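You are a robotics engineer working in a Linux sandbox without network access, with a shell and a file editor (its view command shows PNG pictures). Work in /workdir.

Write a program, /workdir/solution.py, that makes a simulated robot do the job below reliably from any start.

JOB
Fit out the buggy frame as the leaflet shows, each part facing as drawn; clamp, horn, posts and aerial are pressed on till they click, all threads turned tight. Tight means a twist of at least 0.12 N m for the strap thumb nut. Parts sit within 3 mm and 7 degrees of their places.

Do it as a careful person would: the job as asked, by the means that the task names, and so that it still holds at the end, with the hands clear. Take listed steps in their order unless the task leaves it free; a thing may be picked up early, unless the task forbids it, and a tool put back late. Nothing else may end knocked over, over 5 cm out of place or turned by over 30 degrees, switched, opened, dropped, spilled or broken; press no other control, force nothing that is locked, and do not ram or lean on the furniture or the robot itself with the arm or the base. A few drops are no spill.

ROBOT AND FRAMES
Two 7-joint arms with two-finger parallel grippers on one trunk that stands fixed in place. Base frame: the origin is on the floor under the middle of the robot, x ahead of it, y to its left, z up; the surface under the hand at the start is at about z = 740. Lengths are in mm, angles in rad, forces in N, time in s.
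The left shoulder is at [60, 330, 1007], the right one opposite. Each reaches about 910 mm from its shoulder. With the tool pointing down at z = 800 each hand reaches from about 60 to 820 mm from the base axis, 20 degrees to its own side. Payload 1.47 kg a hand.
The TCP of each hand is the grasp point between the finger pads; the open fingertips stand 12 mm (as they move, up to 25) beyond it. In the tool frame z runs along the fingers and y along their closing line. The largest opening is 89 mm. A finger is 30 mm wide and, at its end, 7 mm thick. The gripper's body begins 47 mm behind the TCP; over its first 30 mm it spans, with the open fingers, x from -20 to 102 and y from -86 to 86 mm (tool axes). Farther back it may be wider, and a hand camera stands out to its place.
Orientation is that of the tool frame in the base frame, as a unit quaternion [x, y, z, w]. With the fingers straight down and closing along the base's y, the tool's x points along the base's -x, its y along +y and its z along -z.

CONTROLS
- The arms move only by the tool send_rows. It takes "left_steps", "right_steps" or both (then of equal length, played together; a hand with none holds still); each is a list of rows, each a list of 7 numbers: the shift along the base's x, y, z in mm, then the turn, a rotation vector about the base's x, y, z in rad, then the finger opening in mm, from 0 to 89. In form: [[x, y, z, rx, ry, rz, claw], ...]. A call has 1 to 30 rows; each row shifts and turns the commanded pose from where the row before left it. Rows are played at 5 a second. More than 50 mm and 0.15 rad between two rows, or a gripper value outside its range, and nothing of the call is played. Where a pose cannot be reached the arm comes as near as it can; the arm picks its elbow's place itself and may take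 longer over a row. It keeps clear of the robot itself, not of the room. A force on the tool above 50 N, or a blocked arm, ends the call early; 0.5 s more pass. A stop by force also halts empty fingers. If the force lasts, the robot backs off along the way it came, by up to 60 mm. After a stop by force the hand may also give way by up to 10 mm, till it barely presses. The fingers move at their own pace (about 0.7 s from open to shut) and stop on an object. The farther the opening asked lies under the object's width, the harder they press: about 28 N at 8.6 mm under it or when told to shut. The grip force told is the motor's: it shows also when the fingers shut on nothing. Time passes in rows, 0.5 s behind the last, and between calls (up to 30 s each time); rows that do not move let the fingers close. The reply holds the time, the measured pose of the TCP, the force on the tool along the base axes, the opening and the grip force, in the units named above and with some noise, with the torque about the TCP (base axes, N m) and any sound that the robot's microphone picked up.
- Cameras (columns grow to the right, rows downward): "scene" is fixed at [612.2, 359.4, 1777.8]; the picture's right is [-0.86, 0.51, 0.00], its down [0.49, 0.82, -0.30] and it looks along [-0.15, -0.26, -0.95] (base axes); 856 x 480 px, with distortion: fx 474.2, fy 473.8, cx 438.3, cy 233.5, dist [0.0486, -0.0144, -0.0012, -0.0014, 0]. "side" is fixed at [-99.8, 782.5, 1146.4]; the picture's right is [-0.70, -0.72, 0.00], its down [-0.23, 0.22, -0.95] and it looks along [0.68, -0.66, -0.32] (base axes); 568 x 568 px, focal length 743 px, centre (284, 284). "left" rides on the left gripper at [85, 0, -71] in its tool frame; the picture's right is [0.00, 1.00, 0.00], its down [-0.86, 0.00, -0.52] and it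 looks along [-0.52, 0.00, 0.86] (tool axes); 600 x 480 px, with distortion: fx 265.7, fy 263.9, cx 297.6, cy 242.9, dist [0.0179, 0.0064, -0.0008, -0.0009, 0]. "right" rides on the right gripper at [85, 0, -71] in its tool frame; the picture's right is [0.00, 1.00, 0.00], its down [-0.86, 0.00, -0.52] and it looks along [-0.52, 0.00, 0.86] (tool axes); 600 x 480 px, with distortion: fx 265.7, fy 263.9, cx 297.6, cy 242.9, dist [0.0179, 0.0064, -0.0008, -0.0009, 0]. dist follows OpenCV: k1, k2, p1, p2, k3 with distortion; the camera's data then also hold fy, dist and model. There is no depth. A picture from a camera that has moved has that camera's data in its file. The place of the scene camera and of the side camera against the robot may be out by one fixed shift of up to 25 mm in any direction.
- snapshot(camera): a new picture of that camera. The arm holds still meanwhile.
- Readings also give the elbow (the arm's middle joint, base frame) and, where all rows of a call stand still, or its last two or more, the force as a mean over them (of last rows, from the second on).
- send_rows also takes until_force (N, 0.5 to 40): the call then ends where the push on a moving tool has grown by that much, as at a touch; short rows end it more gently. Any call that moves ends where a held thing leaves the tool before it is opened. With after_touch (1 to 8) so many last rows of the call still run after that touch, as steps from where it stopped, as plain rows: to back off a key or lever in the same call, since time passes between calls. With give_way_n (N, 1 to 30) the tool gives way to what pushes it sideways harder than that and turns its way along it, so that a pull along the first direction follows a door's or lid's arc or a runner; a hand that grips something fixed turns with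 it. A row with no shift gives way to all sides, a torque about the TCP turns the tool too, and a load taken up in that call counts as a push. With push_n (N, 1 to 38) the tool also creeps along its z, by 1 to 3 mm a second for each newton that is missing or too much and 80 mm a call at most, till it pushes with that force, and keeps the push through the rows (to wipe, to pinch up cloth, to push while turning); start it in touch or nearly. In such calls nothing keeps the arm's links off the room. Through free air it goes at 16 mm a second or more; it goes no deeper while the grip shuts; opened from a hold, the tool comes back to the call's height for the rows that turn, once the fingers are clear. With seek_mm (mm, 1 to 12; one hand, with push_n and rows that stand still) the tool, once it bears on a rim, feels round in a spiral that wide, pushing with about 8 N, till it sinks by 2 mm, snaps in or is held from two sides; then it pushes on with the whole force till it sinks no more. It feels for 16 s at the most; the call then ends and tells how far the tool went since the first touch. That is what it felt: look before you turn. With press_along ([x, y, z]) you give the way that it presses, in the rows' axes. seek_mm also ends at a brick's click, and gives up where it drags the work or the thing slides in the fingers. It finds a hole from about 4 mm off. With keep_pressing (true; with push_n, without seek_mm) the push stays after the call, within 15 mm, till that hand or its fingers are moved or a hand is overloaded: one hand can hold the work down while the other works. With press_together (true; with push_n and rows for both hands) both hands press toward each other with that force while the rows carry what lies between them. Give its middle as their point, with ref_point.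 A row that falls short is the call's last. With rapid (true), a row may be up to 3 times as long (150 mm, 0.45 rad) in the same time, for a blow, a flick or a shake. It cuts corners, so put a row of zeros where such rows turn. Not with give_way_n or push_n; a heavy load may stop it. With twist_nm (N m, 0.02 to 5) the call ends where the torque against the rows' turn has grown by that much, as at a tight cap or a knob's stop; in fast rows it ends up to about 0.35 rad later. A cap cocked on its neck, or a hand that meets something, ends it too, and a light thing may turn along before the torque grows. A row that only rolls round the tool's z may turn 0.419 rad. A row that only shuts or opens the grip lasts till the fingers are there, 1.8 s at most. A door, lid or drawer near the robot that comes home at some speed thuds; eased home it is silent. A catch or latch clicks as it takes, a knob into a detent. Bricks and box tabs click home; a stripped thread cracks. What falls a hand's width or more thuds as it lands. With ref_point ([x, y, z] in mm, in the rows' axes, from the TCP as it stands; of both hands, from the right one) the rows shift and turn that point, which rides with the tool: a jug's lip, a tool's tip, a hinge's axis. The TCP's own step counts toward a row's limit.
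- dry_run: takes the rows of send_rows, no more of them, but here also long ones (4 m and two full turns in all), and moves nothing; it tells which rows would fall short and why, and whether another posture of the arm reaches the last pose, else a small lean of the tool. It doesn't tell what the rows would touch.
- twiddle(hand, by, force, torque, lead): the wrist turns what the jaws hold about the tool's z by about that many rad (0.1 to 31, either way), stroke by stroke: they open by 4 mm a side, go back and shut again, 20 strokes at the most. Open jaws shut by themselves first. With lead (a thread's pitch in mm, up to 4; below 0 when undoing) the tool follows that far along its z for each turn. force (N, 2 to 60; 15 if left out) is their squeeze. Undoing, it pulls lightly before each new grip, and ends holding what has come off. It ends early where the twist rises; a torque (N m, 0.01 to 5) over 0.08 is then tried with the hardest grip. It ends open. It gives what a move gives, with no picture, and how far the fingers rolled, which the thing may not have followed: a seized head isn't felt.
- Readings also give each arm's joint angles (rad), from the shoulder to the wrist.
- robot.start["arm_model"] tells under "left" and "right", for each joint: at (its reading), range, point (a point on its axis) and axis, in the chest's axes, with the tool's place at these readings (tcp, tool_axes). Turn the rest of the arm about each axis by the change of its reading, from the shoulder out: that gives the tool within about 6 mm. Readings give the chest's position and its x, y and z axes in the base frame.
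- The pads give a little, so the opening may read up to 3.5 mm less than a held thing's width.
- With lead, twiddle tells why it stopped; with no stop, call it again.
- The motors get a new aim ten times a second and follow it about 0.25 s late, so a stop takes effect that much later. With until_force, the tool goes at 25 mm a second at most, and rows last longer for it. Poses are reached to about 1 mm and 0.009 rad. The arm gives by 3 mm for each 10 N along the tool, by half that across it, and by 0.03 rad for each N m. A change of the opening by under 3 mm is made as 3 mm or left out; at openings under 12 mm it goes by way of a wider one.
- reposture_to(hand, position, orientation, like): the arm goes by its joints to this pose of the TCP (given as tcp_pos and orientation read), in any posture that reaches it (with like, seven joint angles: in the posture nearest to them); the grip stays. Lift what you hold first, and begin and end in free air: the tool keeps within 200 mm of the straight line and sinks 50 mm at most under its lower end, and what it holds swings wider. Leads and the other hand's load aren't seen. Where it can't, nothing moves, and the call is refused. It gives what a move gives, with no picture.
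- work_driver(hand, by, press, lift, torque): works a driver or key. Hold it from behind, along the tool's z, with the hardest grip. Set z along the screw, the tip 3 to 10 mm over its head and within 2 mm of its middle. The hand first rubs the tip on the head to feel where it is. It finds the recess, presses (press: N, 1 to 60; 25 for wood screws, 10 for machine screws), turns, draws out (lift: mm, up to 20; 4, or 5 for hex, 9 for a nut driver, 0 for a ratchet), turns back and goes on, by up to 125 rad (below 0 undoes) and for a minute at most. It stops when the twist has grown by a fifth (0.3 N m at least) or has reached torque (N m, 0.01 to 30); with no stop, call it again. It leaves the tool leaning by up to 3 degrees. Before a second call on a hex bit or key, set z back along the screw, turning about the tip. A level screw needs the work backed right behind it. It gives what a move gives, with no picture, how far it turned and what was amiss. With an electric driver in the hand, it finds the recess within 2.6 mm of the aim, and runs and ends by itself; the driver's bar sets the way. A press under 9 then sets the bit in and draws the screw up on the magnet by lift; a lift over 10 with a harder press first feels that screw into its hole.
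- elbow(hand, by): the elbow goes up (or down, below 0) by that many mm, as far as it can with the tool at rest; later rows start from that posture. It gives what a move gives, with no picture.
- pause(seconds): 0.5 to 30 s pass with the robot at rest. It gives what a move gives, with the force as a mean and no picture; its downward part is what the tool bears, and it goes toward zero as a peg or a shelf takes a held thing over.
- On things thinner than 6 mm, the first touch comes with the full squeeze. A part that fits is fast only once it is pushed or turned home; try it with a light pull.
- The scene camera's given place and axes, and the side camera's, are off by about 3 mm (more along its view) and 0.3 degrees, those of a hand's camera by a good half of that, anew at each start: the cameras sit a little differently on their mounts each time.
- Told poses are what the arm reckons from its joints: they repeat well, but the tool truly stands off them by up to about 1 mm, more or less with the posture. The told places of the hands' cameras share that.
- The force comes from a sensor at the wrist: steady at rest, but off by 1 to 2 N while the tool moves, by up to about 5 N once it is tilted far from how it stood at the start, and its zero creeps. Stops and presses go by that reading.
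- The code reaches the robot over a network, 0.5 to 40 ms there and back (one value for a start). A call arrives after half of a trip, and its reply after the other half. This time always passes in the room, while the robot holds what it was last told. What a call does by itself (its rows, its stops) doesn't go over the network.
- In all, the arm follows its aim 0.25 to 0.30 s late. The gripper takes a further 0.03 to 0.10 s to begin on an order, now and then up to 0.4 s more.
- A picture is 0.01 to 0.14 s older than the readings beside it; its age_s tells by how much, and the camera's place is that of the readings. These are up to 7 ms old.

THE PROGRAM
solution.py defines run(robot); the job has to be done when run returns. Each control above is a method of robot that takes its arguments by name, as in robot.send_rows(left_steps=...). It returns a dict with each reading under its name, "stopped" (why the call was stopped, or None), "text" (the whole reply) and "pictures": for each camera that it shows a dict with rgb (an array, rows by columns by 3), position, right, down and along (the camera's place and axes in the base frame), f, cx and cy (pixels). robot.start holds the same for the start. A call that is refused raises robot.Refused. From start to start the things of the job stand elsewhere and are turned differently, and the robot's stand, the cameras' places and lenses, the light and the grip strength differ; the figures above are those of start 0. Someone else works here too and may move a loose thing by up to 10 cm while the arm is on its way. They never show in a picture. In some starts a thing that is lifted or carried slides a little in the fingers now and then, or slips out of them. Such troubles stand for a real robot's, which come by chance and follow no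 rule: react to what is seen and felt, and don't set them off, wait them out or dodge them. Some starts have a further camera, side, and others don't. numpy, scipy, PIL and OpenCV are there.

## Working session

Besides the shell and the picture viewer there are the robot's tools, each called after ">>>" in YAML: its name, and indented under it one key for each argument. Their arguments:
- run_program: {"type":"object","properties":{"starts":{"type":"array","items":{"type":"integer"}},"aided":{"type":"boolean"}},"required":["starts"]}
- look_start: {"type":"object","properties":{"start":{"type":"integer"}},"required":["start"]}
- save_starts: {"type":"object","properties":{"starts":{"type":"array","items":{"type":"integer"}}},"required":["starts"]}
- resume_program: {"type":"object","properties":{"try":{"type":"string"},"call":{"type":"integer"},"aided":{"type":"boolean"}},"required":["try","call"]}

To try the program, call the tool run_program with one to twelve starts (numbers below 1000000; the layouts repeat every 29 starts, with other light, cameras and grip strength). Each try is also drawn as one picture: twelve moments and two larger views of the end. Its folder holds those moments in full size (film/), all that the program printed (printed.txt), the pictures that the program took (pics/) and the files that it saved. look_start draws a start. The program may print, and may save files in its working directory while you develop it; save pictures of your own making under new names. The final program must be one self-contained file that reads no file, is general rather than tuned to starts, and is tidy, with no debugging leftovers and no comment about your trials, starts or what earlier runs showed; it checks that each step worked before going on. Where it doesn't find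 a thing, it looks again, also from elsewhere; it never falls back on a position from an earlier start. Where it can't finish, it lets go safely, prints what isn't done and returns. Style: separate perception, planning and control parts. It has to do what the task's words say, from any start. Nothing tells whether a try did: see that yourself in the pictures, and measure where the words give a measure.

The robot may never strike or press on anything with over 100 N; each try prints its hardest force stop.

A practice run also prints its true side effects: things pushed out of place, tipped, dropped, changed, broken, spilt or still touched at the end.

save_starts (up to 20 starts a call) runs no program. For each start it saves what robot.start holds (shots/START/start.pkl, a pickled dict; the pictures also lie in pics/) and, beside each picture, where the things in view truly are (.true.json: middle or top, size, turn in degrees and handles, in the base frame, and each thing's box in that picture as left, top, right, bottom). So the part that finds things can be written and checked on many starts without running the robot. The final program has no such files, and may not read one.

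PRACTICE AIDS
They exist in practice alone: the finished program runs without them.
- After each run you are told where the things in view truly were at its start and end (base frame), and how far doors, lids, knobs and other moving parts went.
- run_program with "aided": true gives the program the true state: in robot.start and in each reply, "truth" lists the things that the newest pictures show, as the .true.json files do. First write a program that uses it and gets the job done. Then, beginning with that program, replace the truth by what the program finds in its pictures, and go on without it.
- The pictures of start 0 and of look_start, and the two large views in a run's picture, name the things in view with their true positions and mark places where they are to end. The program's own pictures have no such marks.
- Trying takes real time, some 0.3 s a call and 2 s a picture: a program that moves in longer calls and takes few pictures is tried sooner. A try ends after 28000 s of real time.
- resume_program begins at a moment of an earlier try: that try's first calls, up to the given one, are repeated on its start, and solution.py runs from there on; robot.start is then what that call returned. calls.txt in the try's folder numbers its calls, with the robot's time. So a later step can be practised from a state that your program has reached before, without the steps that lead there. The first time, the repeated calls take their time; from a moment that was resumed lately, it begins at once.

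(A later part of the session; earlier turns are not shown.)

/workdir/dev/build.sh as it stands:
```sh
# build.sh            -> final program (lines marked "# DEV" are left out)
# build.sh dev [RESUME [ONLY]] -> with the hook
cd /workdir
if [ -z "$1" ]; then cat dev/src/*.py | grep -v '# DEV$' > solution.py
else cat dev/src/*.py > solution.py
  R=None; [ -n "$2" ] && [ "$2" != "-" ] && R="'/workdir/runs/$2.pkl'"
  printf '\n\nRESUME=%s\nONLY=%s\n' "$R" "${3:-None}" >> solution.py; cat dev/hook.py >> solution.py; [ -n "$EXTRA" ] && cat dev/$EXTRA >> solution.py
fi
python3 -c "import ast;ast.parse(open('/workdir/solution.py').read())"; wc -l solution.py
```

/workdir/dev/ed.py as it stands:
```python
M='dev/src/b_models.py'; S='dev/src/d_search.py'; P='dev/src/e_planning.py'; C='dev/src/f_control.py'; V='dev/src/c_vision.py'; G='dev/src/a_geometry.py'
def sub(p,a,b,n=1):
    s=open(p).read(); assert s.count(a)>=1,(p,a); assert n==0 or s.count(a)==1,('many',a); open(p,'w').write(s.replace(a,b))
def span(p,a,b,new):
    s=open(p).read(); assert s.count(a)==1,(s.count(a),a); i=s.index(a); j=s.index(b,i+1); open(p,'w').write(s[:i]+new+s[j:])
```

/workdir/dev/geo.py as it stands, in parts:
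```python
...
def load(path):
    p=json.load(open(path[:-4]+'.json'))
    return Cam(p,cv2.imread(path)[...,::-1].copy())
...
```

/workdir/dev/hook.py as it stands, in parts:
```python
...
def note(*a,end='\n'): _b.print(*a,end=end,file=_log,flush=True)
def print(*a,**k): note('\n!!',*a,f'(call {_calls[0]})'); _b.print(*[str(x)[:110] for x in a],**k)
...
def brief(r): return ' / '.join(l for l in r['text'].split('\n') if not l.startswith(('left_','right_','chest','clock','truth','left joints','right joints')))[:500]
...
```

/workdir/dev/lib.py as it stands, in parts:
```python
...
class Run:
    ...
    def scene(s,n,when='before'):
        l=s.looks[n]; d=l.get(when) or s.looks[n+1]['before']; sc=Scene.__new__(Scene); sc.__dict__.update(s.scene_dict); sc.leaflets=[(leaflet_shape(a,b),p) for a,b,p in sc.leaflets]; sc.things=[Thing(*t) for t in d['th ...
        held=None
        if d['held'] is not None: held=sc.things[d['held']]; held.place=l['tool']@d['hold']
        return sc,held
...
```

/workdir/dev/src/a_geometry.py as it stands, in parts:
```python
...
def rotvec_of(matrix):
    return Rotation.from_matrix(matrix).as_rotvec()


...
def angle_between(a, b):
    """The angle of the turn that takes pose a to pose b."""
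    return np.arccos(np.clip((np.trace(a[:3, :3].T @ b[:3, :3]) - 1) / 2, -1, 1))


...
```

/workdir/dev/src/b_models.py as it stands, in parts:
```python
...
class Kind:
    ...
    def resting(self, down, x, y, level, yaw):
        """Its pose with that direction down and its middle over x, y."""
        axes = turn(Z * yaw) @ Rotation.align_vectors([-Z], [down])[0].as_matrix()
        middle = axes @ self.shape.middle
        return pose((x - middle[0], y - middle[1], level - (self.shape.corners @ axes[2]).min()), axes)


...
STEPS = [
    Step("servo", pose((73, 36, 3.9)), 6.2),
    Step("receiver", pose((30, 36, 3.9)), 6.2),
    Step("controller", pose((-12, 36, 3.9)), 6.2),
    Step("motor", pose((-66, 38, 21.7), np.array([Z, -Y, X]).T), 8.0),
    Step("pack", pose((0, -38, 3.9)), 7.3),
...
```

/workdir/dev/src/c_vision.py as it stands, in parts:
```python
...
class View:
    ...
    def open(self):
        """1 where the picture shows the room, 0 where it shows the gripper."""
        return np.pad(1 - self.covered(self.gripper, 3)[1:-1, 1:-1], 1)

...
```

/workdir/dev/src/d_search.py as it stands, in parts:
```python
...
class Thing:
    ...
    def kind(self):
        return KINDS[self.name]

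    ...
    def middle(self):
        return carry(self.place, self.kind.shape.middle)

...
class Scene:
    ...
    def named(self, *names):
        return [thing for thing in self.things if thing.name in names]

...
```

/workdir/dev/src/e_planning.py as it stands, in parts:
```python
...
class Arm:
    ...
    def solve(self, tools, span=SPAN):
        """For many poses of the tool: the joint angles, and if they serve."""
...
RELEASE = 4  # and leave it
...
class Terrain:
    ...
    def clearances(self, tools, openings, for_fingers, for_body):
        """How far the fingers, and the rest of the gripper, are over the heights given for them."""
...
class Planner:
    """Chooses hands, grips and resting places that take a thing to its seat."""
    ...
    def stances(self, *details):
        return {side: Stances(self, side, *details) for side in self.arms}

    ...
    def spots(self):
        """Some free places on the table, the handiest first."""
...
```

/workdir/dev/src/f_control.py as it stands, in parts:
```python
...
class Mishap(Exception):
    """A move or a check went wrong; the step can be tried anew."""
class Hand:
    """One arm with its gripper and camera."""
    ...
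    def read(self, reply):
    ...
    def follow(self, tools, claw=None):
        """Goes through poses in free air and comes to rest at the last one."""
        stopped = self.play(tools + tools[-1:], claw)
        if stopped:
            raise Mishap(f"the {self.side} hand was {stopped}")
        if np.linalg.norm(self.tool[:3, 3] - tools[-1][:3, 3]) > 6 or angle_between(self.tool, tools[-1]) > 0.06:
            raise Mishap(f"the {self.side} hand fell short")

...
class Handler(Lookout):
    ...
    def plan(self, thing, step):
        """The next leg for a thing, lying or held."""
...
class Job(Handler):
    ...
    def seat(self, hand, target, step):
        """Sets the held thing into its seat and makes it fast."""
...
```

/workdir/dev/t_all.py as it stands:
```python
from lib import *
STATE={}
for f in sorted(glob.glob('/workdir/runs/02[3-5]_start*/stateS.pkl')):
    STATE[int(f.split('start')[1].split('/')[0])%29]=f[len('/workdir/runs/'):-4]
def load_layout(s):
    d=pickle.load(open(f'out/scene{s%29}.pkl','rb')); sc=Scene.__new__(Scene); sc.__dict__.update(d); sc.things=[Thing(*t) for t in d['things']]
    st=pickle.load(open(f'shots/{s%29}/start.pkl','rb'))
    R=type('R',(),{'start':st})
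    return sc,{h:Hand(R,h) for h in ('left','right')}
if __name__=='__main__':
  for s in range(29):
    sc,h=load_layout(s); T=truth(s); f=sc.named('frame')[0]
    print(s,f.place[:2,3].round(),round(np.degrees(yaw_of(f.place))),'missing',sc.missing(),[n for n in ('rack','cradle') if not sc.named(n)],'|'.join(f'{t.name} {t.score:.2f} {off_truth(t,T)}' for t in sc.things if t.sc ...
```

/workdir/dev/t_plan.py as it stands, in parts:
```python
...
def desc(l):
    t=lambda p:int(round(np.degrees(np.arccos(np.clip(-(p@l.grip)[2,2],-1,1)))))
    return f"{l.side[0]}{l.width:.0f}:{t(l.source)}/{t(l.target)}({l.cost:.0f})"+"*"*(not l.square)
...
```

```bash
cd /workdir; grep -B2 "fell short" runs/033_start{136,144,160}/log.txt | cut -c1-250 | grep -v "txt-$"; cat dev/show.py | head -30; sed -n 170,180p runs/033_start143/calls.txt | cut -c1-300
```

```text
runs/033_start136/log.txt-<<state4 call 136 clock 231.8 real 308 cpu 39>>
runs/033_start136/log.txt:!! horn: the left hand fell short (call 137)
--
runs/033_start144/log.txt-put False [ 0.3  0.4 -1.3]
runs/033_start144/log.txt:!! clamp: the right hand fell short (call 253)
runs/033_start144/log.txt:!! clamp: the right hand fell short (call 256)
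--
runs/033_start160/log.txt-put False [-0.  -0.4 -1.2]
runs/033_start160/log.txt:!! clamp: the right hand fell short (call 250)
runs/033_start160/log.txt:!! clamp: the right hand fell short (call 252)
runs/033_start160/log.txt:!! clamp: the right hand fell short (call 255)
"""show.py RUN n[:name] ...  name: thing name, 'held' or 'raw'; draws the state after the look"""
from lib import *
r=Run(sys.argv[1]); ims=[]; size=int(os.environ.get('SIZE',330))
for a in sys.argv[2:]:
    n,_,name=a.partition(':'); n=int(n); v=r.view(n); sc,held=r.scene(n,os.environ.get('WHEN','after'))
    if name=='raw': im=np.clip(255*(np.clip(v.rgb[...,::-1],0,255)/255)**0.8,0,255).astype(np.uint8)
    else:
        th=held if name in ('','held') else min(sc.named(name.replace('_',' ')),key=lambda t:np.linalg.norm(t.middle-v.tool[:3,3]))
        im=draw(v,*th.body,v.gripper+sc.bodies(th),k=size,pad=20)
    cv2.putText(im,a,(2,12),0,0.45,(255,255,0),1); ims.append(im)
cv2.imwrite('/workdir/out/m1.png',tile(ims,min(len(ims),int(os.environ.get('COLS',4))),size))
170 287.8 s send_rows
171 288.8 s pause
172 289.8 s send_rows
173 290.8 s pause
174 291.6 s send_rows
175 292.7 s pause
176 293.6 s send_rows
177 294.6 s pause
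178 295.5 s send_rows
179 296.5 s pause
180 297.4 s send_rows
```

```bash
cd /workdir; export OMP_NUM_THREADS=1 OPENBLAS_NUM_THREADS=1; python3 - <<'E'
import sys; sys.path.insert(0,'dev')
from lib import *
for run,ns in (('033_start143',range(36,44)),):
    L=pickle.load(open(f'runs/{run}/looks.pkl','rb'))[0]
    for n in ns: print(n,L[n]['side'],L[n]['tool'][:3,3].round(),L[n]['angles'].round(2),L[n]['opening'])
for run,st in (('033_start136','4'),):
    d=pickle.load(open(f'runs/{run}/state{st}.pkl','rb'))
    for s,h in d['hands'].items(): print(s,h['reply'][s+'_tcp_pos'],h['reply'][s+'_joint angles'],h['parked'])
E
ls runs/033_start143; grep -n "^13[4-9] \|^14[01] \|^15[5-9] " runs/033_start143/calls.txt; sed -n 60,170p dev/src/b_models.py
```

```text
36 left [443. -95. 790.] [ 0.62  0.57  0.24  1.82 -0.17  0.76 -0.62] 46.0
37 left [443. -94. 838.] [ 0.63  0.48  0.23  1.79 -0.13  0.87 -0.65] 57.6
38 left [ 310. -356.  824.] [ 1.21  0.84  0.04  1.33 -0.24  0.65  0.49] 65.5
39 left [ 306. -323.  897.] [ 1.16  0.64  0.07  1.45 -0.06  0.75  0.73] 88.8
40 left [ 280. -295.  834.] [ 1.18  0.8   0.07  1.25 -0.06  1.08  0.73] 88.8
41 left [ 270. -296.  831.] [ 1.38  0.61 -0.15  1.71  0.13  0.53  1.69] 88.8
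42 left [ 296. -306.  828.] [ 0.86  1.    0.66  1.08 -0.6   1.24 -2.43] 66.0
43 left [ 298. -305.  813.] [ 0.87  1.01  0.64  1.1  -0.6   1.21 -2.39] 31.9
left [542.2, 5.3, 837.8] [0.225, 0.553, 0.436, 1.726, -0.288, 0.925, 2.354] False
right [330.2, -489.8, 999.2] [-0.641, -0.565, 0.087, 2.461, 0.051, 1.243, 3.058] True
calls.txt
film
film.png
log.txt
looks.pkl
pics
printed.txt
solution.py
state0.pkl
state1.pkl
state2.pkl
state3.pkl
state4.pkl
stateS.pkl
134:134 235.5 s send_rows
135:135 235.5 s snapshot
136:136 236.7 s send_rows
137:137 239.6 s send_rows
138:138 241.0 s send_rows
139:139 242.4 s send_rows
140:140 243.5 s send_rows
141:141 245.2 s send_rows
155:155 270.1 s elbow
156:156 274.1 s send_rows
157:157 275.1 s send_rows
158:158 276.1 s pause
159:159 277.4 s elbow
    for end in (1, -1):
        axle = 128.5 * end
        solids += [peg("black", 78 * end, -38, 3.3, 27.2, 4.35), peg("steel", 78 * end, -38, 27.2, 39.2, 2.5),
                   peg("steel", 186, 28 * end, 3.3, 35, 2.5), block("black", axle, 0, 44, 38.2, 3.3, 29.1)]
        solids += walls("black", axle, 0, 6.5, 31.5, 29.1, 37.9)
        for side in (1, -1):
            solids += [peg("steel", axle + k * 15.1, side * 12.1, 29.1, 31.3, 2.3, sides=12) for k in (1, -1)]
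            solids += [slab("black", [(axle + dx, side * y) for dx, y in ((-23, 20), (23, 20), (9, 82), (-9, 82))],
                            4, 28, sharp=False),
                       rod("blue", (axle, side * 82, 16), (axle, side * 97, 16), 6, sharp=False)]
    return solids


def stay_solids(colour, height):
    wing = [(16, 11.5), (42, height - 11.4), (42, height - 2.6), (39.4, height)]
    return [block(colour, 0, 0, 5, 30, 0, 11.5),
            slab(colour, wing + [(-y, z) for y, z in reversed(wing)], -2.5, 2.5, axis=0)]


LEAFLET_HEIGHT, LEAFLET_SLOPE = 300, 1.9


def leaflet_shape(right, left):
    """A leaflet on its stand: it leans back along x from its lower edge."""
    top = LEAFLET_HEIGHT / LEAFLET_SLOPE
    return Shape([slab("white", [(0, 0), (top, 0), (top, LEAFLET_HEIGHT)], right, left, axis=1, sharp=False)], 40)


@dataclass
class Kind:
    """A sort of thing: how it looks, how it may lie, and where it can be pinched.

    rests are the directions that may point down, the usual one first. It looks the same in so
    many turns about its z (ROUND for any). A pinch is a point, a closing line and a width.
    """
    solids: list
    key: str
    rests: list
    turns: int = 1
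    pinches: list = ()
    spacing: float = 1.5
    usual: int = 1
    stands: list = ()
    rounding: float = 0.0

    def shape(self):
        return Shape(self.solids, self.spacing, self.rounding)

    def variants(self, place):
        return [place @ flat_pose(0, 0, 0, 2 * np.pi * k / self.turns) for k in range(self.turns)]

    def resting(self, down, x, y, level, yaw):
        """Its pose with that direction down and its middle over x, y."""
        axes = turn(Z * yaw) @ Rotation.align_vectors([-Z], [down])[0].as_matrix()
        middle = axes @ self.shape.middle
        return pose((x - middle[0], y - middle[1], level - (self.shape.corners @ axes[2]).min()), axes)


ROUND = 24
KINDS = {
    "frame": Kind(frame_solids(), "plate", [-Z], spacing=2.0),
    "rack": Kind([block("board", 0, 0, 108, 220, 0, 8)], "board", [-Z], 2, spacing=2.0),
    "cradle": Kind([block("board", 0, 0, 82, 62, 0, 8)], "board", [-Z], 2, spacing=2.0),
    "servo": Kind([block("purple", 0, 0, 40, 20, 0, 25.6), block("black", 0, 0, 40, 20, 25.6, 35),
                   peg("black", 10, 0, 35, 37.7, 6.4), peg("brass", 10, 0, 37.7, 40.7, 2.5, sides=12),
                   peg("brass", 10, 0, 40.7, 43.3, 2.5, 1, sides=12)],
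                  "purple", [-Z, Y, -Y, X, -X], 1, [((0, 0, 22), Y, 20), ((0, 0, 22), X, 40)]),
    "receiver": Kind([block("orange", 0, 0, 26, 30, 0, 18)]
                     + [block("black", x, y, 2.9, 6.9, 18, 18.1)
                        for x in (-7.5, -2.5, 2.5, 7.5) for y in (9.5, -9.5)],
                     "orange", [-Z, Y, X, Z], 2, [((0, 0, 15.5), Y, 30), ((0, 0, 15.5), X, 26)], rounding=1.3),
    "controller": Kind([block("green", 0, 0, 34, 32, 0, 16.5)]
                       + [block("steel", 0, 4.06 * k, 28, 1.5, 16.5, 23) for k in range(-3, 4)],
                       "green", [-Z, Y, X, Z], 2, [((0, 0, 15.5), Y, 32), ((0, 0, 15.5), X, 34)], rounding=0.4),
    "motor": Kind([peg("steel", 0, 0, -24.5, 16, 18, sides=32), peg("red", 0, 0, 16, 24.5, 18, sides=32),
                   peg("brass", 0, 0, -37.5, -30.5, 5.5, sides=12)],
                  "steel", [-X, Z], ROUND, [((0, 0, 0), Y, 36)], rounding=0.9),
    "pack": Kind([block("yellow", 0, 0, 119.4, 46, 0, 23), block("black", 0, 0, 99.6, 29.8, 23, 23.1)]
                 + [block("black", x, 0, 6.3, 46, 0, 23) for x in (62.85, -62.85)],
                 "yellow", [-Z, Y, Z], 2, [((0, 0, 17), Y, 46), ((0, 0, 11.5), Z, 23)], rounding=0.8),
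    "horn": Kind([peg("red", 0, 0, 0, 12.3, 6.9, sides=24), box("red", -3, 3, -24.6, -5, 7.7, 11.9),
                  peg("steel", 0, 0, 12.3, 13.8, 2.2, sides=10, sharp=False),
                  peg("steel", 0, -20.8, 11.9, 16.5, 1.9, sides=8, sharp=False), hole(0, 0, 0, 3.3)],
                 "red", [(1, -0.156, 0), (-1, -0.156, 0), -Z, (0, -0.4, -0.917), (0, -0.16, 1)], 1,
                 [((0, 0, 10), X, 13.9), ((-1.3, -8.8, 9.8), (0.154, 0.988, 0), 31.8),
                  ((1.3, -8.8, 9.8), (-0.154, 0.988, 0), 31.8), ((0, 0, 6.9), Z, 13.8)],
                 spacing=1.0, usual=3, rounding=0.5,
                 stands=[(-Z, 0, 0), (-Z, 7, 9), ((0.4, 0, -0.92), 0, 2), ((-0.4, 0, -0.92), 0, 2)]),
    "clamp": Kind([block("yellow", 0, 0, 15.6, 59.6, 37.6, 45.7)]
                  + [block("yellow", 0, y, 15.6, 7.6, 0.3, 37.6) for y in (26, -26)],
                  "yellow", [X, -Z, Z, Y], 2, [((0, 0, 34), Y, 59.6), ((0, 0, 41), X, 15.6), ((0, 0, 41.6), Z, 8.1)]),
    "buffer": Kind([slab("black", mirrored([(22.8, 8), (19, 25.6), (8.9, 44.9), (-7.1, 61.8), (-18, 61.8)]), 0, 17.8),
                    hole(0, 28, 17.8, 3.5), hole(0, -28, 17.8, 3.5)],
                   "black", [-Z, -X], 1, [((2.4, 0, 10), X, 40.8), ((2.4, 0, 8.9), Z, 17.8)]),
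    "strap": Kind([slab("white", chamfered(88, 9, 4), 0, 5.2), block("white", 0, 0, 51, 7.2, 5.2, 17.5),
                   hole(78, 0, 5.2, 3), hole(-78, 0, 5.2, 3)],
                  "white", [-Z, (0, 1, 0.44), Z], 2, [((0, 0, 14.5), Y, 7.2), ((0, 0, 14.5), X, 51)]),
    "brace": Kind([slab("white", chamfered(12, 45, 5), 0, 4.2), block("white", 0, 0, 7, 26.8, 4.2, 15.5),
                   hole(0, 28, 4.2, 3.5), hole(0, -28, 4.2, 3.5)],
                  "white", [-Z, (1, 0, 0.75), Z], 2, [((0, 0, 13.4), X, 7), ((0, 0, 13.4), Y, 26.8)]),
    "nut": Kind([peg("red", 0, 0, 3, 11.5, 10.9, sides=28), peg("red", 0, 0, 0, 3, 7), hole(0, 0, 11.5, 2.8),
                 hole(0, 0, 0, 2.8)], "red", [-Z, Z, X], ROUND, [((0, 0, 7.5), Y, 21.8)], spacing=1.0),
    "tall stay": Kind(stay_solids("blue", 52), "blue", [-Z, X], 2, [((0, 0, 40), X, 5)]),
    "short stay": Kind(stay_solids("red", 38), "red", [-Z, X], 2, [((0, 0, 27), X, 5)]),
    "post": Kind([peg("black", 0, 0, 0, 16.6, 6.9), peg("black", 0, 0, 16.6, 20, 6.9, 3.45),
                  peg("black", 0, 0, 20, 55.3, 3.45, sides=16), peg("black", 0, 0, 55.3, 59.5, 3.45, 2, sides=16)],
                 "black", [-Z, (1, 0, 0.09)], ROUND, [((0, 0, 32), Y, 6.9)], spacing=1.0),
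    "aerial": Kind([peg("lime", 0, 0, 0, 17, 6.2), peg("lime", 0, 0, 17, 21, 6.2, 1.5),
                    peg("lime", 0, 0, 21, 89.6, 1.5, sides=12), peg("black", 0, 0, 89.6, 96.7, 2.4, sides=12)],
                   "lime", [-Z, (1, 0, 0.048)], ROUND, [((0, 0, 33), Y, 3)], spacing=1.0),
```

View /workdir/runs/033_start143/film.png

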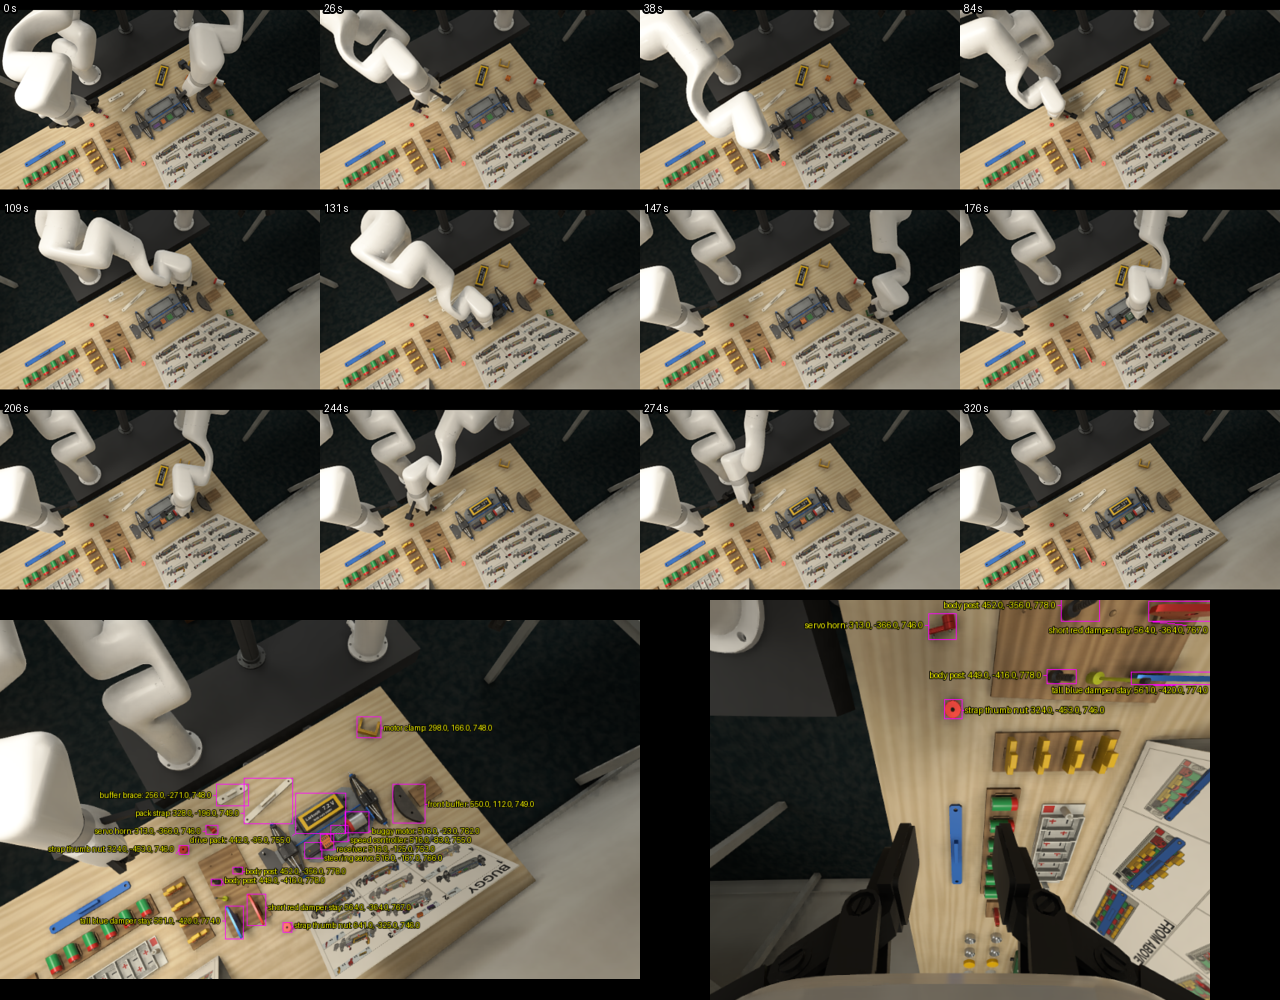

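```bash
cd /workdir; cat dev/lib.py | sed -n 1,70p; cat dev/x_dry.py; cat dev/t_why.py; cat runs/031*/log.txt | cut -c1-600 | head -20
```

```text
import glob,os,json,sys
for _f in sorted(glob.glob('/workdir/dev/src/*.py')):
    exec(compile(open(_f).read(),_f,'exec'))
def loadpic(path):
    p=json.load(open(path[:-4]+'.json')); p['rgb']=cv2.imread(path)[...,::-1].copy(); return p
def draw(view,shape,place,others=(),k=3,pad=15,im=None):
    o=Outline(view,shape,place,others)
    if not len(o.local): return np.zeros((10,10,3),np.uint8)
    off,tr=o.offsets(o.strengths(3),np.zeros(len(o.local)),1.2)
    lo=np.maximum(o.pixels.min(0)-pad,0).astype(int); hi=(o.pixels.max(0)+pad).astype(int)
    im=np.clip(255*(np.clip(view.rgb[lo[1]:hi[1],lo[0]:hi[0],::-1],0,255)/255)**0.75,0,255).astype(np.uint8)
    if k>20: k=k/max(im.shape[:2])
    im=cv2.resize(im,None,fx=k,fy=k,interpolation=cv2.INTER_CUBIC)
    for p,t,f in zip(o.pixels,tr,off):
        q=((p-lo+0.5)*k-0.5)
        cv2.circle(im,tuple(int(round(v)) for v in q),1,(0,255,0) if t>0.3 and abs(f)<1 else (255,0,255),-1)
    return im
import pickle,time
np.set_printoptions(suppress=True,linewidth=200,precision=3)
def quat_pose(p,q): return pose(p,Rotation.from_quat(q).as_matrix())
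def load_survey(s,run='012',verbose=False):
    st,log=pickle.load(open(f'/workdir/runs/{run}_start{s}/survey.pkl','rb')); views=[]; cams={}
    for h in ('left','right'):
        cam=cams[h]=Camera()
        vs=[View(p,cam,T,o) for side,p,T,o,q in log if side==h]
        fit=cam.calibrate([v for v in vs if v.opening>88])
        for v in vs: v.place=v.tool@cam.mount
        C=inverse(Camera().mount)@cam.mount
        if verbose: print(s,h,'share',round(fit.share,2),fit.count,'corr',C[:3,3],rotvec_of(C[:3,:3])*1000,'mount',cam.mount[:3,3])
        views+=vs
    return st,views,cams
TRUE={'servo':'steering servo','receiver':'receiver','controller':'speed controller','motor':'buggy motor','pack':'drive pack','horn':'servo horn','clamp':'motor clamp','buffer':'front buffer','strap':'pack strap','brace':'buffer brace','nut':'strap thumb nut','tall stay':'tall blue damper stay','short stay':'short red damper stay','post':'body post'}
def truth(s):
    T={}
    for f in glob.glob(f'/workdir/shots/{s%29}/pics/000_*.true.json'):
        for t in json.load(open(f))['things']: T[(t['name'],tuple(t['centre']))]=t
    return list(T.values())
def off_truth(th,T):
    c=[t for t in T if t['name']==TRUE.get(th.name)]
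    if not c: return f'{th.middle.round(0)} {np.degrees(yaw_of(th.place)):.0f}'
    t=min(c,key=lambda t:np.linalg.norm(th.middle-t['centre'])); d=np.linalg.norm(th.middle-t['centre'])
    return f'{d:.1f}'
class Run:
    def __init__(s,name):
        s.dir=glob.glob(f'/workdir/runs/{name}*')[0]; s.looks,s.scene_dict,s.start=pickle.load(open(s.dir+'/looks.pkl','rb'))
        s.files=[f for f in sorted(glob.glob(s.dir+'/pics/*.png'),key=lambda f:int(os.path.basename(f).split('_')[0])) if not os.path.basename(f).startswith('000') and ('left' in f or 'right' in f)]
        s.files=s.files[len(s.files)-len(s.looks):]
    def view(s,n):
        l=s.looks[n]; cam=Camera.__new__(Camera); cam.__dict__.update({k:l[k] for k in ('mount','table','window')})
        return View(loadpic(s.files[n]),cam,l['tool'],l['opening'])
    def scene(s,n,when='before'):
        l=s.looks[n]; d=l.get(when) or s.looks[n+1]['before']; sc=Scene.__new__(Scene); sc.__dict__.update(s.scene_dict); sc.leaflets=[(leaflet_shape(a,b),p) for a,b,p in sc.leaflets]; sc.things=[Thing(*t) for t in d['things']]
        held=None
        if d['held'] is not None: held=sc.things[d['held']]; held.place=l['tool']@d['hold']
        return sc,held
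def tile(ims,cols,size=330):
    out=[]
    for im in ims:
        k=size/max(im.shape[:2]); im=cv2.resize(im,None,fx=k,fy=k) if abs(k-1)>0.02 else im
        t=np.zeros((size,size,3),np.uint8); t[:im.shape[0],:im.shape[1]]=im[:size,:size]; out.append(t)
    while len(out)%cols: out.append(out[0]*0)
    return np.vstack([np.hstack(out[i:i+cols]) for i in range(0,len(out),cols)])

def told_place(picture):
    u, _, v = np.linalg.svd(np.array([picture["right"], picture["down"], picture["along"]]).T)
    return pose(picture["position"], u @ v)
def note(*a,end='\n'):
    if os.environ.get('NOTE'): print(*a,end=end)
def note_fit(name,fit,before,near):
    change=fit.place@inverse(before)
def _hfit(self,step):
    if step is not STEPS[6]: return
    hand=self.hands['right']; self.park(self.hands['left'])
    def dry(goal):
        w=hand.arm.winding(hand.tool,hand.angles,goal,hand.arm.solve(goal[None])[0][0]); tools=between(hand.tool,goal,w,step=60)
        tools=tools[::-1][::2][::-1]
        rows=[[*(b[:3,3]-a[:3,3]),*rotvec_of(b[:3,:3]@a[:3,:3].T),80] for a,b in zip([hand.tool]+tools,tools)]
        return self.robot.dry_run(right_steps=rows)['text']
    self.travel(hand,tool_pose((380,0,900),-1.3),80)
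    for x,y,z,lean in [(294,263,820,0),(290,283,822,0.35),(294,200,820,0),(240,200,820,0),(240,263,820,0),(240,330,820,0),(350,330,820,0),(294,263,950,0),(294,263,1000,0.35),(240,100,800,0),(200,0,800,0),(420,330,900,0)]:
        g=tool_pose((x,y,z),-1.3,-lean*X); note((x,y,z,lean),hand.arm.solve(g[None])[1],dry(g)[:330])
    raise Mishap('end')
Job.fit=_hfit
from t_plan import *
def why(sc,hands,th,step,seat=False):
    P=Planner(hands,sc,th,step,grips=os.environ.get('SKEW','square'))
    for side in hands:
        S=(P.seats if seat else P.picks)[side]
        at,by=np.nonzero(np.isfinite(S.costs)); 
        if len(at)>6000: k=np.random.choice(len(at),6000,replace=False); at,by=at[k],by[k]
        if not len(at): print('  ',side,'nothing passes the filter'); continue
        tools=S.places[at]@P.grips[by]; w=P.widths[by]
        ik=S.arm.solve(tools)[1]&S.arm.solve(tools+pose(60*Z)-np.eye(4))[1]
        ikb=S.arm.solve(tools,650)[1]&S.arm.solve(tools@pose(-60*Z),650)[1]
        res=[]
        for play,H in ((S.play,(P.terrain.near,P.terrain.wide)),(6,(P.terrain.heights,P.terrain.middling))):
            F=[];B=[]
            for back,wider in ((0,0),(0,play),(12,play),(30,play),(60,play)):
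                f,b=P.terrain.clearances(tools@pose(-back*Z),np.minimum(w+wider,89),*H); F.append(f);B.append(b)
            F=np.min(F,0);B=np.min(B,0); res.append((F,B))
        tilt=np.degrees(np.arccos(np.clip(-tools[:,2,2],-1,1)))
        print('  ',side,len(at),'ik',ik.sum(),'ikb',ikb.sum(),'min tilt',tilt[ikb].min(initial=99).round(),end=' ')
        for F,B in res:
            ok=(F>0.8); print('| fingers ok',ok.sum(),'&ikb',(ok&ikb).sum(),'best body',B[ok&ikb].max(initial=-99).round(1),'best fingers',F[ikb&(B>5)].max(initial=-99).round(1),'all',(ok&ikb&(B>5)).sum(),end=' ')
        print()
        F,B=res[1]; cand=np.flatnonzero(ikb&(F>0.3))
        for c in cand[np.argsort(-B[cand])][:3]:
            best=None
            for back in (0,12,30,60):
                pts=carry(tools[c]@pose(-back*Z),Terrain.BODY); g=pts[:,2]-P.terrain.middling[FINE.index(pts)]; k=g.argmin()
                if best is None or g[k]<best[0]: best=(g[k].round(1),back,Terrain.BODY[k].round(),pts[k].round())
            print('     w',w[c],'tilt',tilt[c].round(),'ik',ik[c],'z',tools[c][:3,2].round(2),'x',tools[c][:3,0].round(2),'B',B[c].round(1),best)
if __name__=='__main__':
  for a in sys.argv[1:]:
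    s,i,*seat=a.split(':'); s,i=int(s),int(i)
    sc,hands=load_layout(s)
    for step in STEPS[:i+1]:
        th=[t for t in sc.named(step.name) if not t.seated]
        th=min(th,key=lambda t:np.linalg.norm(t.middle-sc.seat(step)[:3,3]))
        if step is not STEPS[i]: th.place=sc.seat(step); th.seated=True
    print(s,step.name,th.middle.round(),th.place[2,:3].round(2),'unsettled',sc.unsettled(th)); why(sc,hands,th,step,bool(seat))
(294, 263, 820, 0) [ True] every row is in reach
(290, 283, 822, 0.35) [False] right hand would fall short: row 3 (row 3: the arm is stretched; short by 17.0 mm and 0.017 rad; no clear posture reaches the last pose from here; it does with the tool turned by [0.227, -0.122, 0.052] rad about the base axes)
(294, 200, 820, 0) [ True] every row is in reach
(240, 200, 820, 0) [ True] every row is in reach
(240, 263, 820, 0) [ True] every row is in reach
(240, 330, 820, 0) [ True] every row is in reach
(350, 330, 820, 0) [False] every row is in reach
(294, 263, 950, 0) [ True] every row is in reach
(294, 263, 1000, 0.35) [False] right hand would fall short: row 3 (row 3: the arm is stretched; short by 40.0 mm and 0.052 rad; no clear posture reaches the last pose from here; it does with the tool turned by [0.506, 0.14, -0.052] rad about the base axes)
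(240, 100, 800, 0) [ True] every row is in reach
(200, 0, 800, 0) [ True] every row is in reach
(420, 330, 900, 0) [False] right hand would fall short: row 3 (row 3: the arm is stretched; short by 46.0 mm and 0.0 rad; no clear posture reaches the last pose from here; it does with the tool turned by [0.506, 0.14, 0.0] rad about the base axes)

!! Giving up: end. (call 444)

!! Not done: clamp, buffer, strap, brace, nut, tall stay, short stay, post, aerial. (call 445)
```

```bash
cd /workdir; export OMP_NUM_THREADS=1 OPENBLAS_NUM_THREADS=1; cat > dev/t_look.py <<'E'
"""t_look.py RUN look step [name]: plans offline from the scene at a look"""
from t_plan import *
def setup(run,n,when='before'):
    r=Run(run); sc,held=r.scene(n,when); R=type('R',(),{'start':r.start}); hands={h:Hand(R,h) for h in ('left','right')}
    for l in r.looks[:n+1]: hands[l['side']].tool,hands[l['side']].angles=l['tool'],l['angles']
    return r,sc,hands
def loose(sc,step): return min([t for t in sc.named(step.name) if not t.seated],key=lambda t:np.linalg.norm(t.middle-sc.seat(step)[:3,3]))
if __name__=='__main__':
    r,sc,hands=setup(sys.argv[1],int(sys.argv[2])); step=STEPS[int(sys.argv[3])]; th=loose(sc,step); print(th.middle.round(),th.place[2,:3].round(2))
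    for g in ('square','skew','cramped'):
        t0=time.time(); l=Planner(hands,sc,th,step,grips=g).plan(); print(g,l and desc(l),l and l.target[:3,3].round(),l and l.target[2,:3].round(2),round(time.time()-t0,1))
E
cat > /tmp/a.py <<'E'
import sys; sys.path.insert(0,'/workdir/dev')
from t_look import *
r,sc,hands=setup('033_start137',108); step=STEPS[11]; th=loose(sc,step); print(th.middle.round(),th.place[2,:3].round(2))
P=Planner(hands,sc,th,step); print(len(P.grips)); spot=next(P.spots()); print(spot)
tilt=lambda T:np.degrees(np.arccos(np.clip(-T[...,2,2],-1,1)))
puts=P.stances([th.kind.resting(-Z,*spot,sc.level,y) for y in np.arange(12)*np.pi/6],RELEASE)
for side in hands:
    a,b=P.picks[side].costs.min(0),puts[side].costs.min(0); ok=np.flatnonzero(np.isfinite(a+b)); print(side,np.isfinite(a).sum(),np.isfinite(b).sum(),len(ok))
    for g in ok[:30]:
        Ta=P.picks[side].places[P.picks[side].costs[:,g].argmin()]@P.grips[g]; Tb=puts[side].places[puts[side].costs[:,g].argmin()]@P.grips[g]
        W=P.widths[[g]]
        print(tilt(Ta).round(),tilt(Tb).round(),P.grips[g][:3,3].round(1),[np.round(P.terrain.clearances(T[None],W,P.terrain.heights,P.terrain.middling),1).ravel() for T in (Ta,Tb)],[hands[side].arm.solve(T[None])[1] for T in (Ta,Tb)])
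E
timeout 200 python3 /tmp/a.py; timeout 200 python3 dev/t_look.py 033_start143 38 5;
```

```text
[418.  70. 750.] [-0.7   0.71  0.02]
2016
[418.  78.]
left 582 160 0
right 562 160 0
[ 322. -370.  746.] [ 0.99  0.15 -0.  ]
square l32:20/20(26) [ 331. -345.  747.] [ 0.99  0.15 -0.  ] 2.2
skew r17:10/10(4)* [ 328. -346.  747.] [ 0.99  0.15 -0.  ] 1.1
cramped r17:10/10(4)* [ 328. -346.  747.] [ 0.99  0.15 -0.  ] 3.9
```

```bash
cd /workdir; export OMP_NUM_THREADS=1 OPENBLAS_NUM_THREADS=1; cat >> /tmp/a.py <<'E'
side='right'
for name,S in (('pick',P.picks[side]),('put',puts[side])):
    ok=np.isfinite(S.costs.min(0)); z=P.grips[:,:3,2]; x=P.grips[:,:3,0]
    ang=np.degrees(np.arctan2(z[:,0],-z[:,2])).round()*np.sign(x[:,0]*-z[:,2]+x[:,2]*z[:,0])
    print(name,{int(a):int((ok&(ang==a)).sum()) for a in np.unique(ang[ok])})
E
timeout 200 python3 /tmp/a.py | tail -2; python3 - <<'E'
exec(open('dev/ed.py').read())
sub(C,"""            raise Mishap(f"the {self.side} hand fell short")""","""            note("short", tools[-1][:3, 3].round(), tools[-1][:3, 2].round(2), self.tool[:3, 3].round(), round(angle_between(self.tool, tools[-1]), 2), self.angles.round(2), brief(self.reply))  # DEV
            raise Mishap(f"the {self.side} hand fell short")""")
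E
cat > dev/x_short.py <<'E'

_follow=Hand.follow; _n=[0]
def _f2(self,tools,claw=None):
    if len(tools)>3:
        some=tools[::-1][::(len(tools)+29)//30][::-1]
        rows=[[*(b[:3,3]-a[:3,3]),*rotvec_of(b[:3,:3]@a[:3,:3].T),self.claw] for a,b in zip([self.tool]+some,some)]
        r=self.robot.dry_run(**{self.side+'_steps':rows})
        if 'every row' not in r['text']: note('DRY',len(tools),self.angles.round(2),{k:str(v)[:500] for k,v in r.items()})
    try: _follow(self,tools,claw)
    except Mishap:
        _n[0]+=1
        if _n[0]>2: raise ValueError
        raise
Hand.follow=_f2
E
grep -h "<<state5" runs/033_start{144,160}/log.txt | tail -c 200;  EXTRA=x_short.py bash dev/build.sh dev 033_start143/state4 '[5]'
```

```text
pick {-140: 4, -130: 18, -120: 18, -110: 20, -100: 34, -90: 42, -80: 36, -70: 22, -60: 18, -50: 18, -40: 18, -30: 22, -20: 2, 40: 2, 50: 18, 60: 18, 70: 22, 80: 36, 90: 42, 100: 34, 110: 20, 120: 18, 130: 18, 140: 18, 150: 22, 160: 22}
put {-40: 10, -30: 8, -20: 10, -10: 14, 0: 42, 10: 14, 20: 10, 30: 8, 40: 10, 50: 10, 60: 10, 70: 14}
<<state5 call 235 clock 399.4 real 475 cpu 62>>
<<state5 call 234 clock 465.9 real 518 cpu 89>>
2394 solution.py
```

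>>> resume_program:
  try: "033_start143"
  call: 133
  aided: true

```text
start 143: the program ran to its end; ended at 280 s after 38 calls; force stops 0; side effects: bg horn is still touched; picture: runs/034_start143/film.png
truly, at the start (base frame, mm): buggy motor middle [509.0, 262.0, 758.0], turned -143.0 degrees; speed controller middle [676.0, 202.0, 751.0], turned -21.0 degrees; receiver middle [387.0, 131.0, 749.0], turned -148.0 degrees; steering servo middle [269.0, -390.0, 762.0], turned 33.0 degrees; drive pack middle [294.0, 11.0, 751.0], turned 131.0 degrees; pack strap middle [328.0, -196.0, 749.0], turned -78.0 degrees; front buffer middle [550.0, 112.0, 749.0], turned -91.0 degrees; buffer brace middle [256.0, -271.0, 748.0], turned 178.0 degrees; short red damper stay middle [564.0, -364.0, 767.0], turned -93.0 degrees; tall blue damper stay middle [561.0, -420.0, 774.0], turned -93.0 degrees; motor clamp middle [298.0, 166.0, 748.0], turned -49.0 degrees; strap thumb nut middle [324.0, -453.0, 746.0], turned 141.0 degrees; body post middle [452.0, -356.0, 778.0], turned -93.0 degrees; strap thumb nut middle [641.0, -325.0, 746.0], turned -97.0 degrees; body post middle [449.0, -416.0, 778.0], turned -93.0 degrees; servo horn middle [322.0, -370.0, 746.0], turned -142.0 degrees
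truly, at the end (base frame, mm): buggy motor middle [516.0, -23.0, 762.0], turned -91.0 degrees; speed controller middle [516.0, -83.0, 755.0], turned 90.0 degrees; receiver middle [516.0, -125.0, 753.0], turned 90.0 degrees; steering servo middle [516.0, -167.0, 766.0], turned -90.0 degrees; drive pack middle [442.0, -95.0, 755.0], turned 90.0 degrees; pack strap middle [328.0, -196.0, 749.0], turned -78.0 degrees; front buffer middle [550.0, 112.0, 749.0], turned -91.0 degrees; buffer brace middle [256.0, -271.0, 748.0], turned 178.0 degrees; short red damper stay middle [564.0, -364.0, 767.0], turned -93.0 degrees; tall blue damper stay middle [561.0, -420.0, 774.0], turned -93.0 degrees; motor clamp middle [298.0, 166.0, 748.0], turned -49.0 degrees; strap thumb nut middle [324.0, -453.0, 746.0], turned 141.0 degrees; body post middle [452.0, -356.0, 778.0], turned -93.0 degrees; strap thumb nut middle [641.0, -325.0, 746.0], turned -97.0 degrees; body post middle [449.0, -416.0, 778.0], turned -93.0 degrees; servo horn middle [318.0, -317.0, 786.0], turned 154.0 degrees
horn: the fingers missed the horn
horn: the left hand fell short
horn: the left hand fell short
    self.move(hand, goal, claw)
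    ~~~~~~~~~^^^^^^^^^^^^^^^^^^
  File "solution.py", line 1822, in move
    hand.follow(tools or [goal], claw)
    ~~~~~~~~~~~^^^^^^^^^^^^^^^^^^^^^^^
  File "solution.py", line 2392, in _f2
    if _n[0]>2: raise ValueError
                ^^^^^^^^^^^^^^^^
ValueError
```

```bash
cd /workdir; grep -a "DRY\|short" runs/034_start143/log.txt | cut -c1-900 | head -12; EXTRA=x_short.py bash dev/build.sh dev 033_start160/state5 '[6]'
```

```text
DRY 31 [ 1.02  0.93  0.31  1.14 -0.28  1.12 -2.56] {'stopped': 'None', 'text': 'left hand would fall short: row 10, 11, 12, 13, 14, 15, 16 (row 10: the arm would meet the other arm; short by 2.0 mm and 0.262 rad; no clear posture reaches the last pose from here; it does with the tool turned by [-0.14, -0.14, -0.175] rad about the base axes)', 'left hand would fall short': 'row 10, 11, 12, 13, 14, 15, 16 (row 10: the arm would meet the other arm; short by 2.0 mm and 0.262 rad; no clear posture reaches the last pose from here; it does with the tool turned by [-0.14, -0.14, -0.175] rad about the base axes)', 'truth': "[{'name': 'buggy motor', 'centre': [516.0, -23.0, 762.0], 'size': [63.0, 36.0, 36.0], 'yaw': -91.0, 'tilt': 11, 'foot_top_z': [740.0, 783.0]}, {'name': 'speed controller', 'centre': [516.0, -83.0, 755.0], 'size': [34.0, 32.0, 23.0], 'yaw': 90.0, 'tilt': 0, 'foot_top_z': [744.0
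short [ 310. -328.  796.] [ 0.86 -0.32 -0.4 ] [ 304. -317.  804.] 1.57 [ 1.73  0.82 -0.53  1.66 -0.44  0.38 -0.15] 
!! horn: the left hand fell short (call 164)
DRY 14 [ 1.62  0.79 -0.41  1.64 -0.61  0.42 -0.04] {'stopped': 'None', 'text': 'left hand would fall short: row 1, 2, 3, 4, 5, 6, 7, 8, 9, 10, 11 (row 1: the arm would meet the other arm; short by 1.0 mm and 0.07 rad; no clear posture reaches the last pose from here; it does with the tool turned by [-0.14, -0.14, -0.175] rad about the base axes)', 'left hand would fall short': 'row 1, 2, 3, 4, 5, 6, 7, 8, 9, 10, 11 (row 1: the arm would meet the other arm; short by 1.0 mm and 0.07 rad; no clear posture reaches the last pose from here; it does with the tool turned by [-0.14, -0.14, -0.175] rad about the base axes)', 'truth': "[{'name': 'buggy motor', 'centre': [516.0, -23.0, 762.0], 'size': [63.0, 36.0, 36.0], 'yaw': -91.0, 'tilt': 11, 'foot_top_z': [740.0, 783.0]}, {'name': 'speed controller', 'centre': [516.0, -83.0, 755.0], 'size': [34.0, 32.0, 23.0], 'yaw': 90.0, 'tilt': 0, 'foot_top_
short [ 310. -328.  796.] [ 0.86 -0.32 -0.4 ] [ 304. -318.  803.] 1.53 [ 1.65  0.79 -0.44  1.65 -0.62  0.4   0.01] left hand out of reach, approached as far as the arm can: row 1 (row 1: the arm would meet the other arm; short by 1.0 mm and 0.07 rad)
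!! horn: the left hand fell short (call 168)
DRY 14 [ 1.65  0.79 -0.44  1.65 -0.62  0.4   0.01] {'stopped': 'None', 'text': 'left hand would fall short: row 1, 2, 3, 4, 5, 6, 7, 8, 9, 10, 11 (row 1: the arm would meet the other arm; short by 1.0 mm and 0.105 rad; no clear posture reaches the last pose from here; it does with the tool turned by [-0.14, -0.14, -0.175] rad about the base axes)', 'left hand would fall short': 'row 1, 2, 3, 4, 5, 6, 7, 8, 9, 10, 11 (row 1: the arm would meet the other arm; short by 1.0 mm and 0.105 rad; no clear posture reaches the last pose from here; it does with the tool turned by [-0.14, -0.14, -0.175] rad about the base axes)', 'truth': "[{'name': 'buggy motor', 'centre': [516.0, -23.0, 762.0], 'size': [63.0, 36.0, 36.0], 'yaw': -91.0, 'tilt': 11, 'foot_top_z': [740.0, 783.0]}, {'name': 'speed controller', 'centre': [516.0, -83.0, 755.0], 'size': [34.0, 32.0, 23.0], 'yaw': 90.0, 'tilt': 0, 'foot_to
short [ 310. -328.  796.] [ 0.86 -0.32 -0.4 ] [ 304. -318.  804.] 1.53 [ 1.65  0.79 -0.44  1.65 -0.62  0.4   0.01] left hand out of reach, approached as far as the arm can: row 1 (row 1: the arm would meet the other arm; short by 1.0 mm and 0.105 rad)
    raise Mishap(f"the {self.side} hand fell short")
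<run_path>.Mishap: the left hand fell short
2394 solution.py
```

>>> resume_program:
  try: "033_start160"
  call: 234
  aided: true

```text
start 160: the program ran to its end; ended at 500 s after 26 calls; force stops 0; side effects: none; picture: runs/035_start160/film.png
truly, at the start (base frame, mm): buggy motor middle [698.0, 374.0, 758.0], turned 129.0 degrees; speed controller middle [417.0, 447.0, 751.0], turned 40.0 degrees; receiver middle [323.0, 364.0, 749.0], turned -173.0 degrees; steering servo middle [334.0, -27.0, 762.0], turned -158.0 degrees; drive pack middle [362.0, 190.0, 751.0], turned -90.0 degrees; pack strap middle [303.0, 168.0, 749.0], turned -81.0 degrees; front buffer middle [469.0, 323.0, 749.0], turned -110.0 degrees; buffer brace middle [300.0, 47.0, 748.0], turned -85.0 degrees; short red damper stay middle [606.0, -138.0, 767.0], turned -89.0 degrees; tall blue damper stay middle [608.0, -194.0, 774.0], turned -89.0 degrees; motor clamp middle [411.0, 229.0, 748.0], turned 180.0 degrees; strap thumb nut middle [307.0, -177.0, 746.0], turned -140.0 degrees; body post middle [494.0, -139.0, 778.0], turned -89.0 degrees; strap thumb nut middle [394.0, -74.0, 746.0], turned -20.0 degrees; body post middle [496.0, -199.0, 778.0], turned -89.0 degrees; servo horn middle [763.0, -254.0, 746.0], turned -63.0 degrees
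truly, at the end (base frame, mm): buggy motor middle [566.0, 179.0, 762.0], turned -90.0 degrees; speed controller middle [566.0, 119.0, 755.0], turned -90.0 degrees; receiver middle [566.0, 76.0, 753.0], turned 90.0 degrees; steering servo middle [566.0, 34.0, 766.0], turned -90.0 degrees; drive pack middle [492.0, 107.0, 755.0], turned 90.0 degrees; pack strap middle [303.0, 168.0, 749.0], turned -81.0 degrees; front buffer middle [469.0, 323.0, 749.0], turned -110.0 degrees; buffer brace middle [300.0, 47.0, 748.0], turned -85.0 degrees; short red damper stay middle [606.0, -138.0, 767.0], turned -89.0 degrees; tall blue damper stay middle [608.0, -194.0, 774.0], turned -89.0 degrees; motor clamp middle [389.0, 178.0, 763.0], turned -179.0 degrees; strap thumb nut middle [307.0, -177.0, 746.0], turned -140.0 degrees; body post middle [494.0, -139.0, 778.0], turned -89.0 degrees; strap thumb nut middle [394.0, -74.0, 746.0], turned -20.0 degrees; body post middle [496.0, -199.0, 778.0], turned -89.0 degrees; servo horn middle [557.0, 24.0, 791.0], turned -92.0 degrees
clamp: the right hand fell short
clamp: the right hand fell short
   ~~~~~~~~~^^^^^^^^^^^^^^^^^^^^^^^^^^^^^^^^^^^^^^^^^^^^^^^^^^^
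  File "solution.py", line 1822, in move
    hand.follow(tools or [goal], claw)
    ~~~~~~~~~~~^^^^^^^^^^^^^^^^^^^^^^^
  File "solution.py", line 2392, in _f2
    if _n[0]>2: raise ValueError
                ^^^^^^^^^^^^^^^^
ValueError
```

```bash
cd /workdir; grep -av "^ \|^Trace\|^$" runs/035_start160/log.txt | sed -E "s/', 'right hand would.*//" | cut -c1-420 | head -16
```

```text
#0 lying 0.71/0 3.8 -0.4 -0.1 | -0.0 -0.0 -0.8; TRUE [-2.9  0.5  0.3] tilt 90/90 yaw 180.0/179
== clamp: right w59.6 last False square True cost 6.9 t=470.1 [20, 70] grip 59.9 False
#1 held 0.90/171 0.8 -0.0 0.0 | -0.3 0.2 -0.2; TRUE [-2.6  0.7  0.8] tilt 90/90 yaw -74.0/180
#2 held 0.64/166 -0.1 0.1 -0.0 | 0.1 0.5 0.2; TRUE [-1.3  0.4  2.2] tilt 0/1 yaw 180.0/-0
put False [-0.2 -0.4 -0.8]
DRY 14 [ 1.49  0.7  -0.04  1.92 -1.46  1.18  2.57] {'stopped': 'None', 'text': 'right hand would fall short: row 5, 6, 7, 8, 9, 10, 11, 12, 13, 14 (row 5: the arm would meet the other arm; short by 5.0 mm and 0.087 rad; another posture of the arm reaches the last pose)
short [364. 193. 849.] [ 0.  0. -1.] [328. 182. 805.] 0.99 [ 1.33  0.56  0.01  1.94 -1.3   0.93  2.46] right hand out of reach, approached as far as the arm can: row 5 (row 5: the arm would meet the other arm; short by 5.0 mm and 0.087 rad)
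!! clamp: the right hand fell short (call 254)
DRY 33 [ 1.33  0.56  0.01  1.94 -1.3   0.93  2.46] {'stopped': 'None', 'text': 'right hand would fall short: row 1, 2, 3 (row 1: the arm would meet the other arm; short by 40.0 mm and 0.0 rad; another posture of the arm reaches the last pose)
short [ 330. -490. 1000.] [ 0.  0. -1.] [328. 180. 805.] 2.81 [ 1.33  0.56  0.02  1.94 -1.29  0.93  2.46] right hand out of reach, approached as far as the arm can: row 1 (row 1: the arm would meet the other arm; short by 21.0 mm and 0.122 rad)
!! clamp: the right hand fell short (call 257)
DRY 33 [ 1.33  0.56  0.02  1.94 -1.29  0.93  2.46] {'stopped': 'None', 'text': 'right hand would fall short: row 1, 2, 3 (row 1: the arm would meet the other arm; short by 40.0 mm and 0.0 rad; another posture of the arm reaches the last pose)
short [ 330. -490. 1000.] [ 0.  0. -1.] [328. 180. 805.] 2.81 [ 1.33  0.56  0.02  1.94 -1.29  0.93  2.46] right hand out of reach, approached as far as the arm can: row 1 (row 1: the arm would meet the other arm; short by 22.0 mm and 0.122 rad)
<run_path>.Mishap: the right hand fell short
During handling of the above exception, another exception occurred:
ValueError
```

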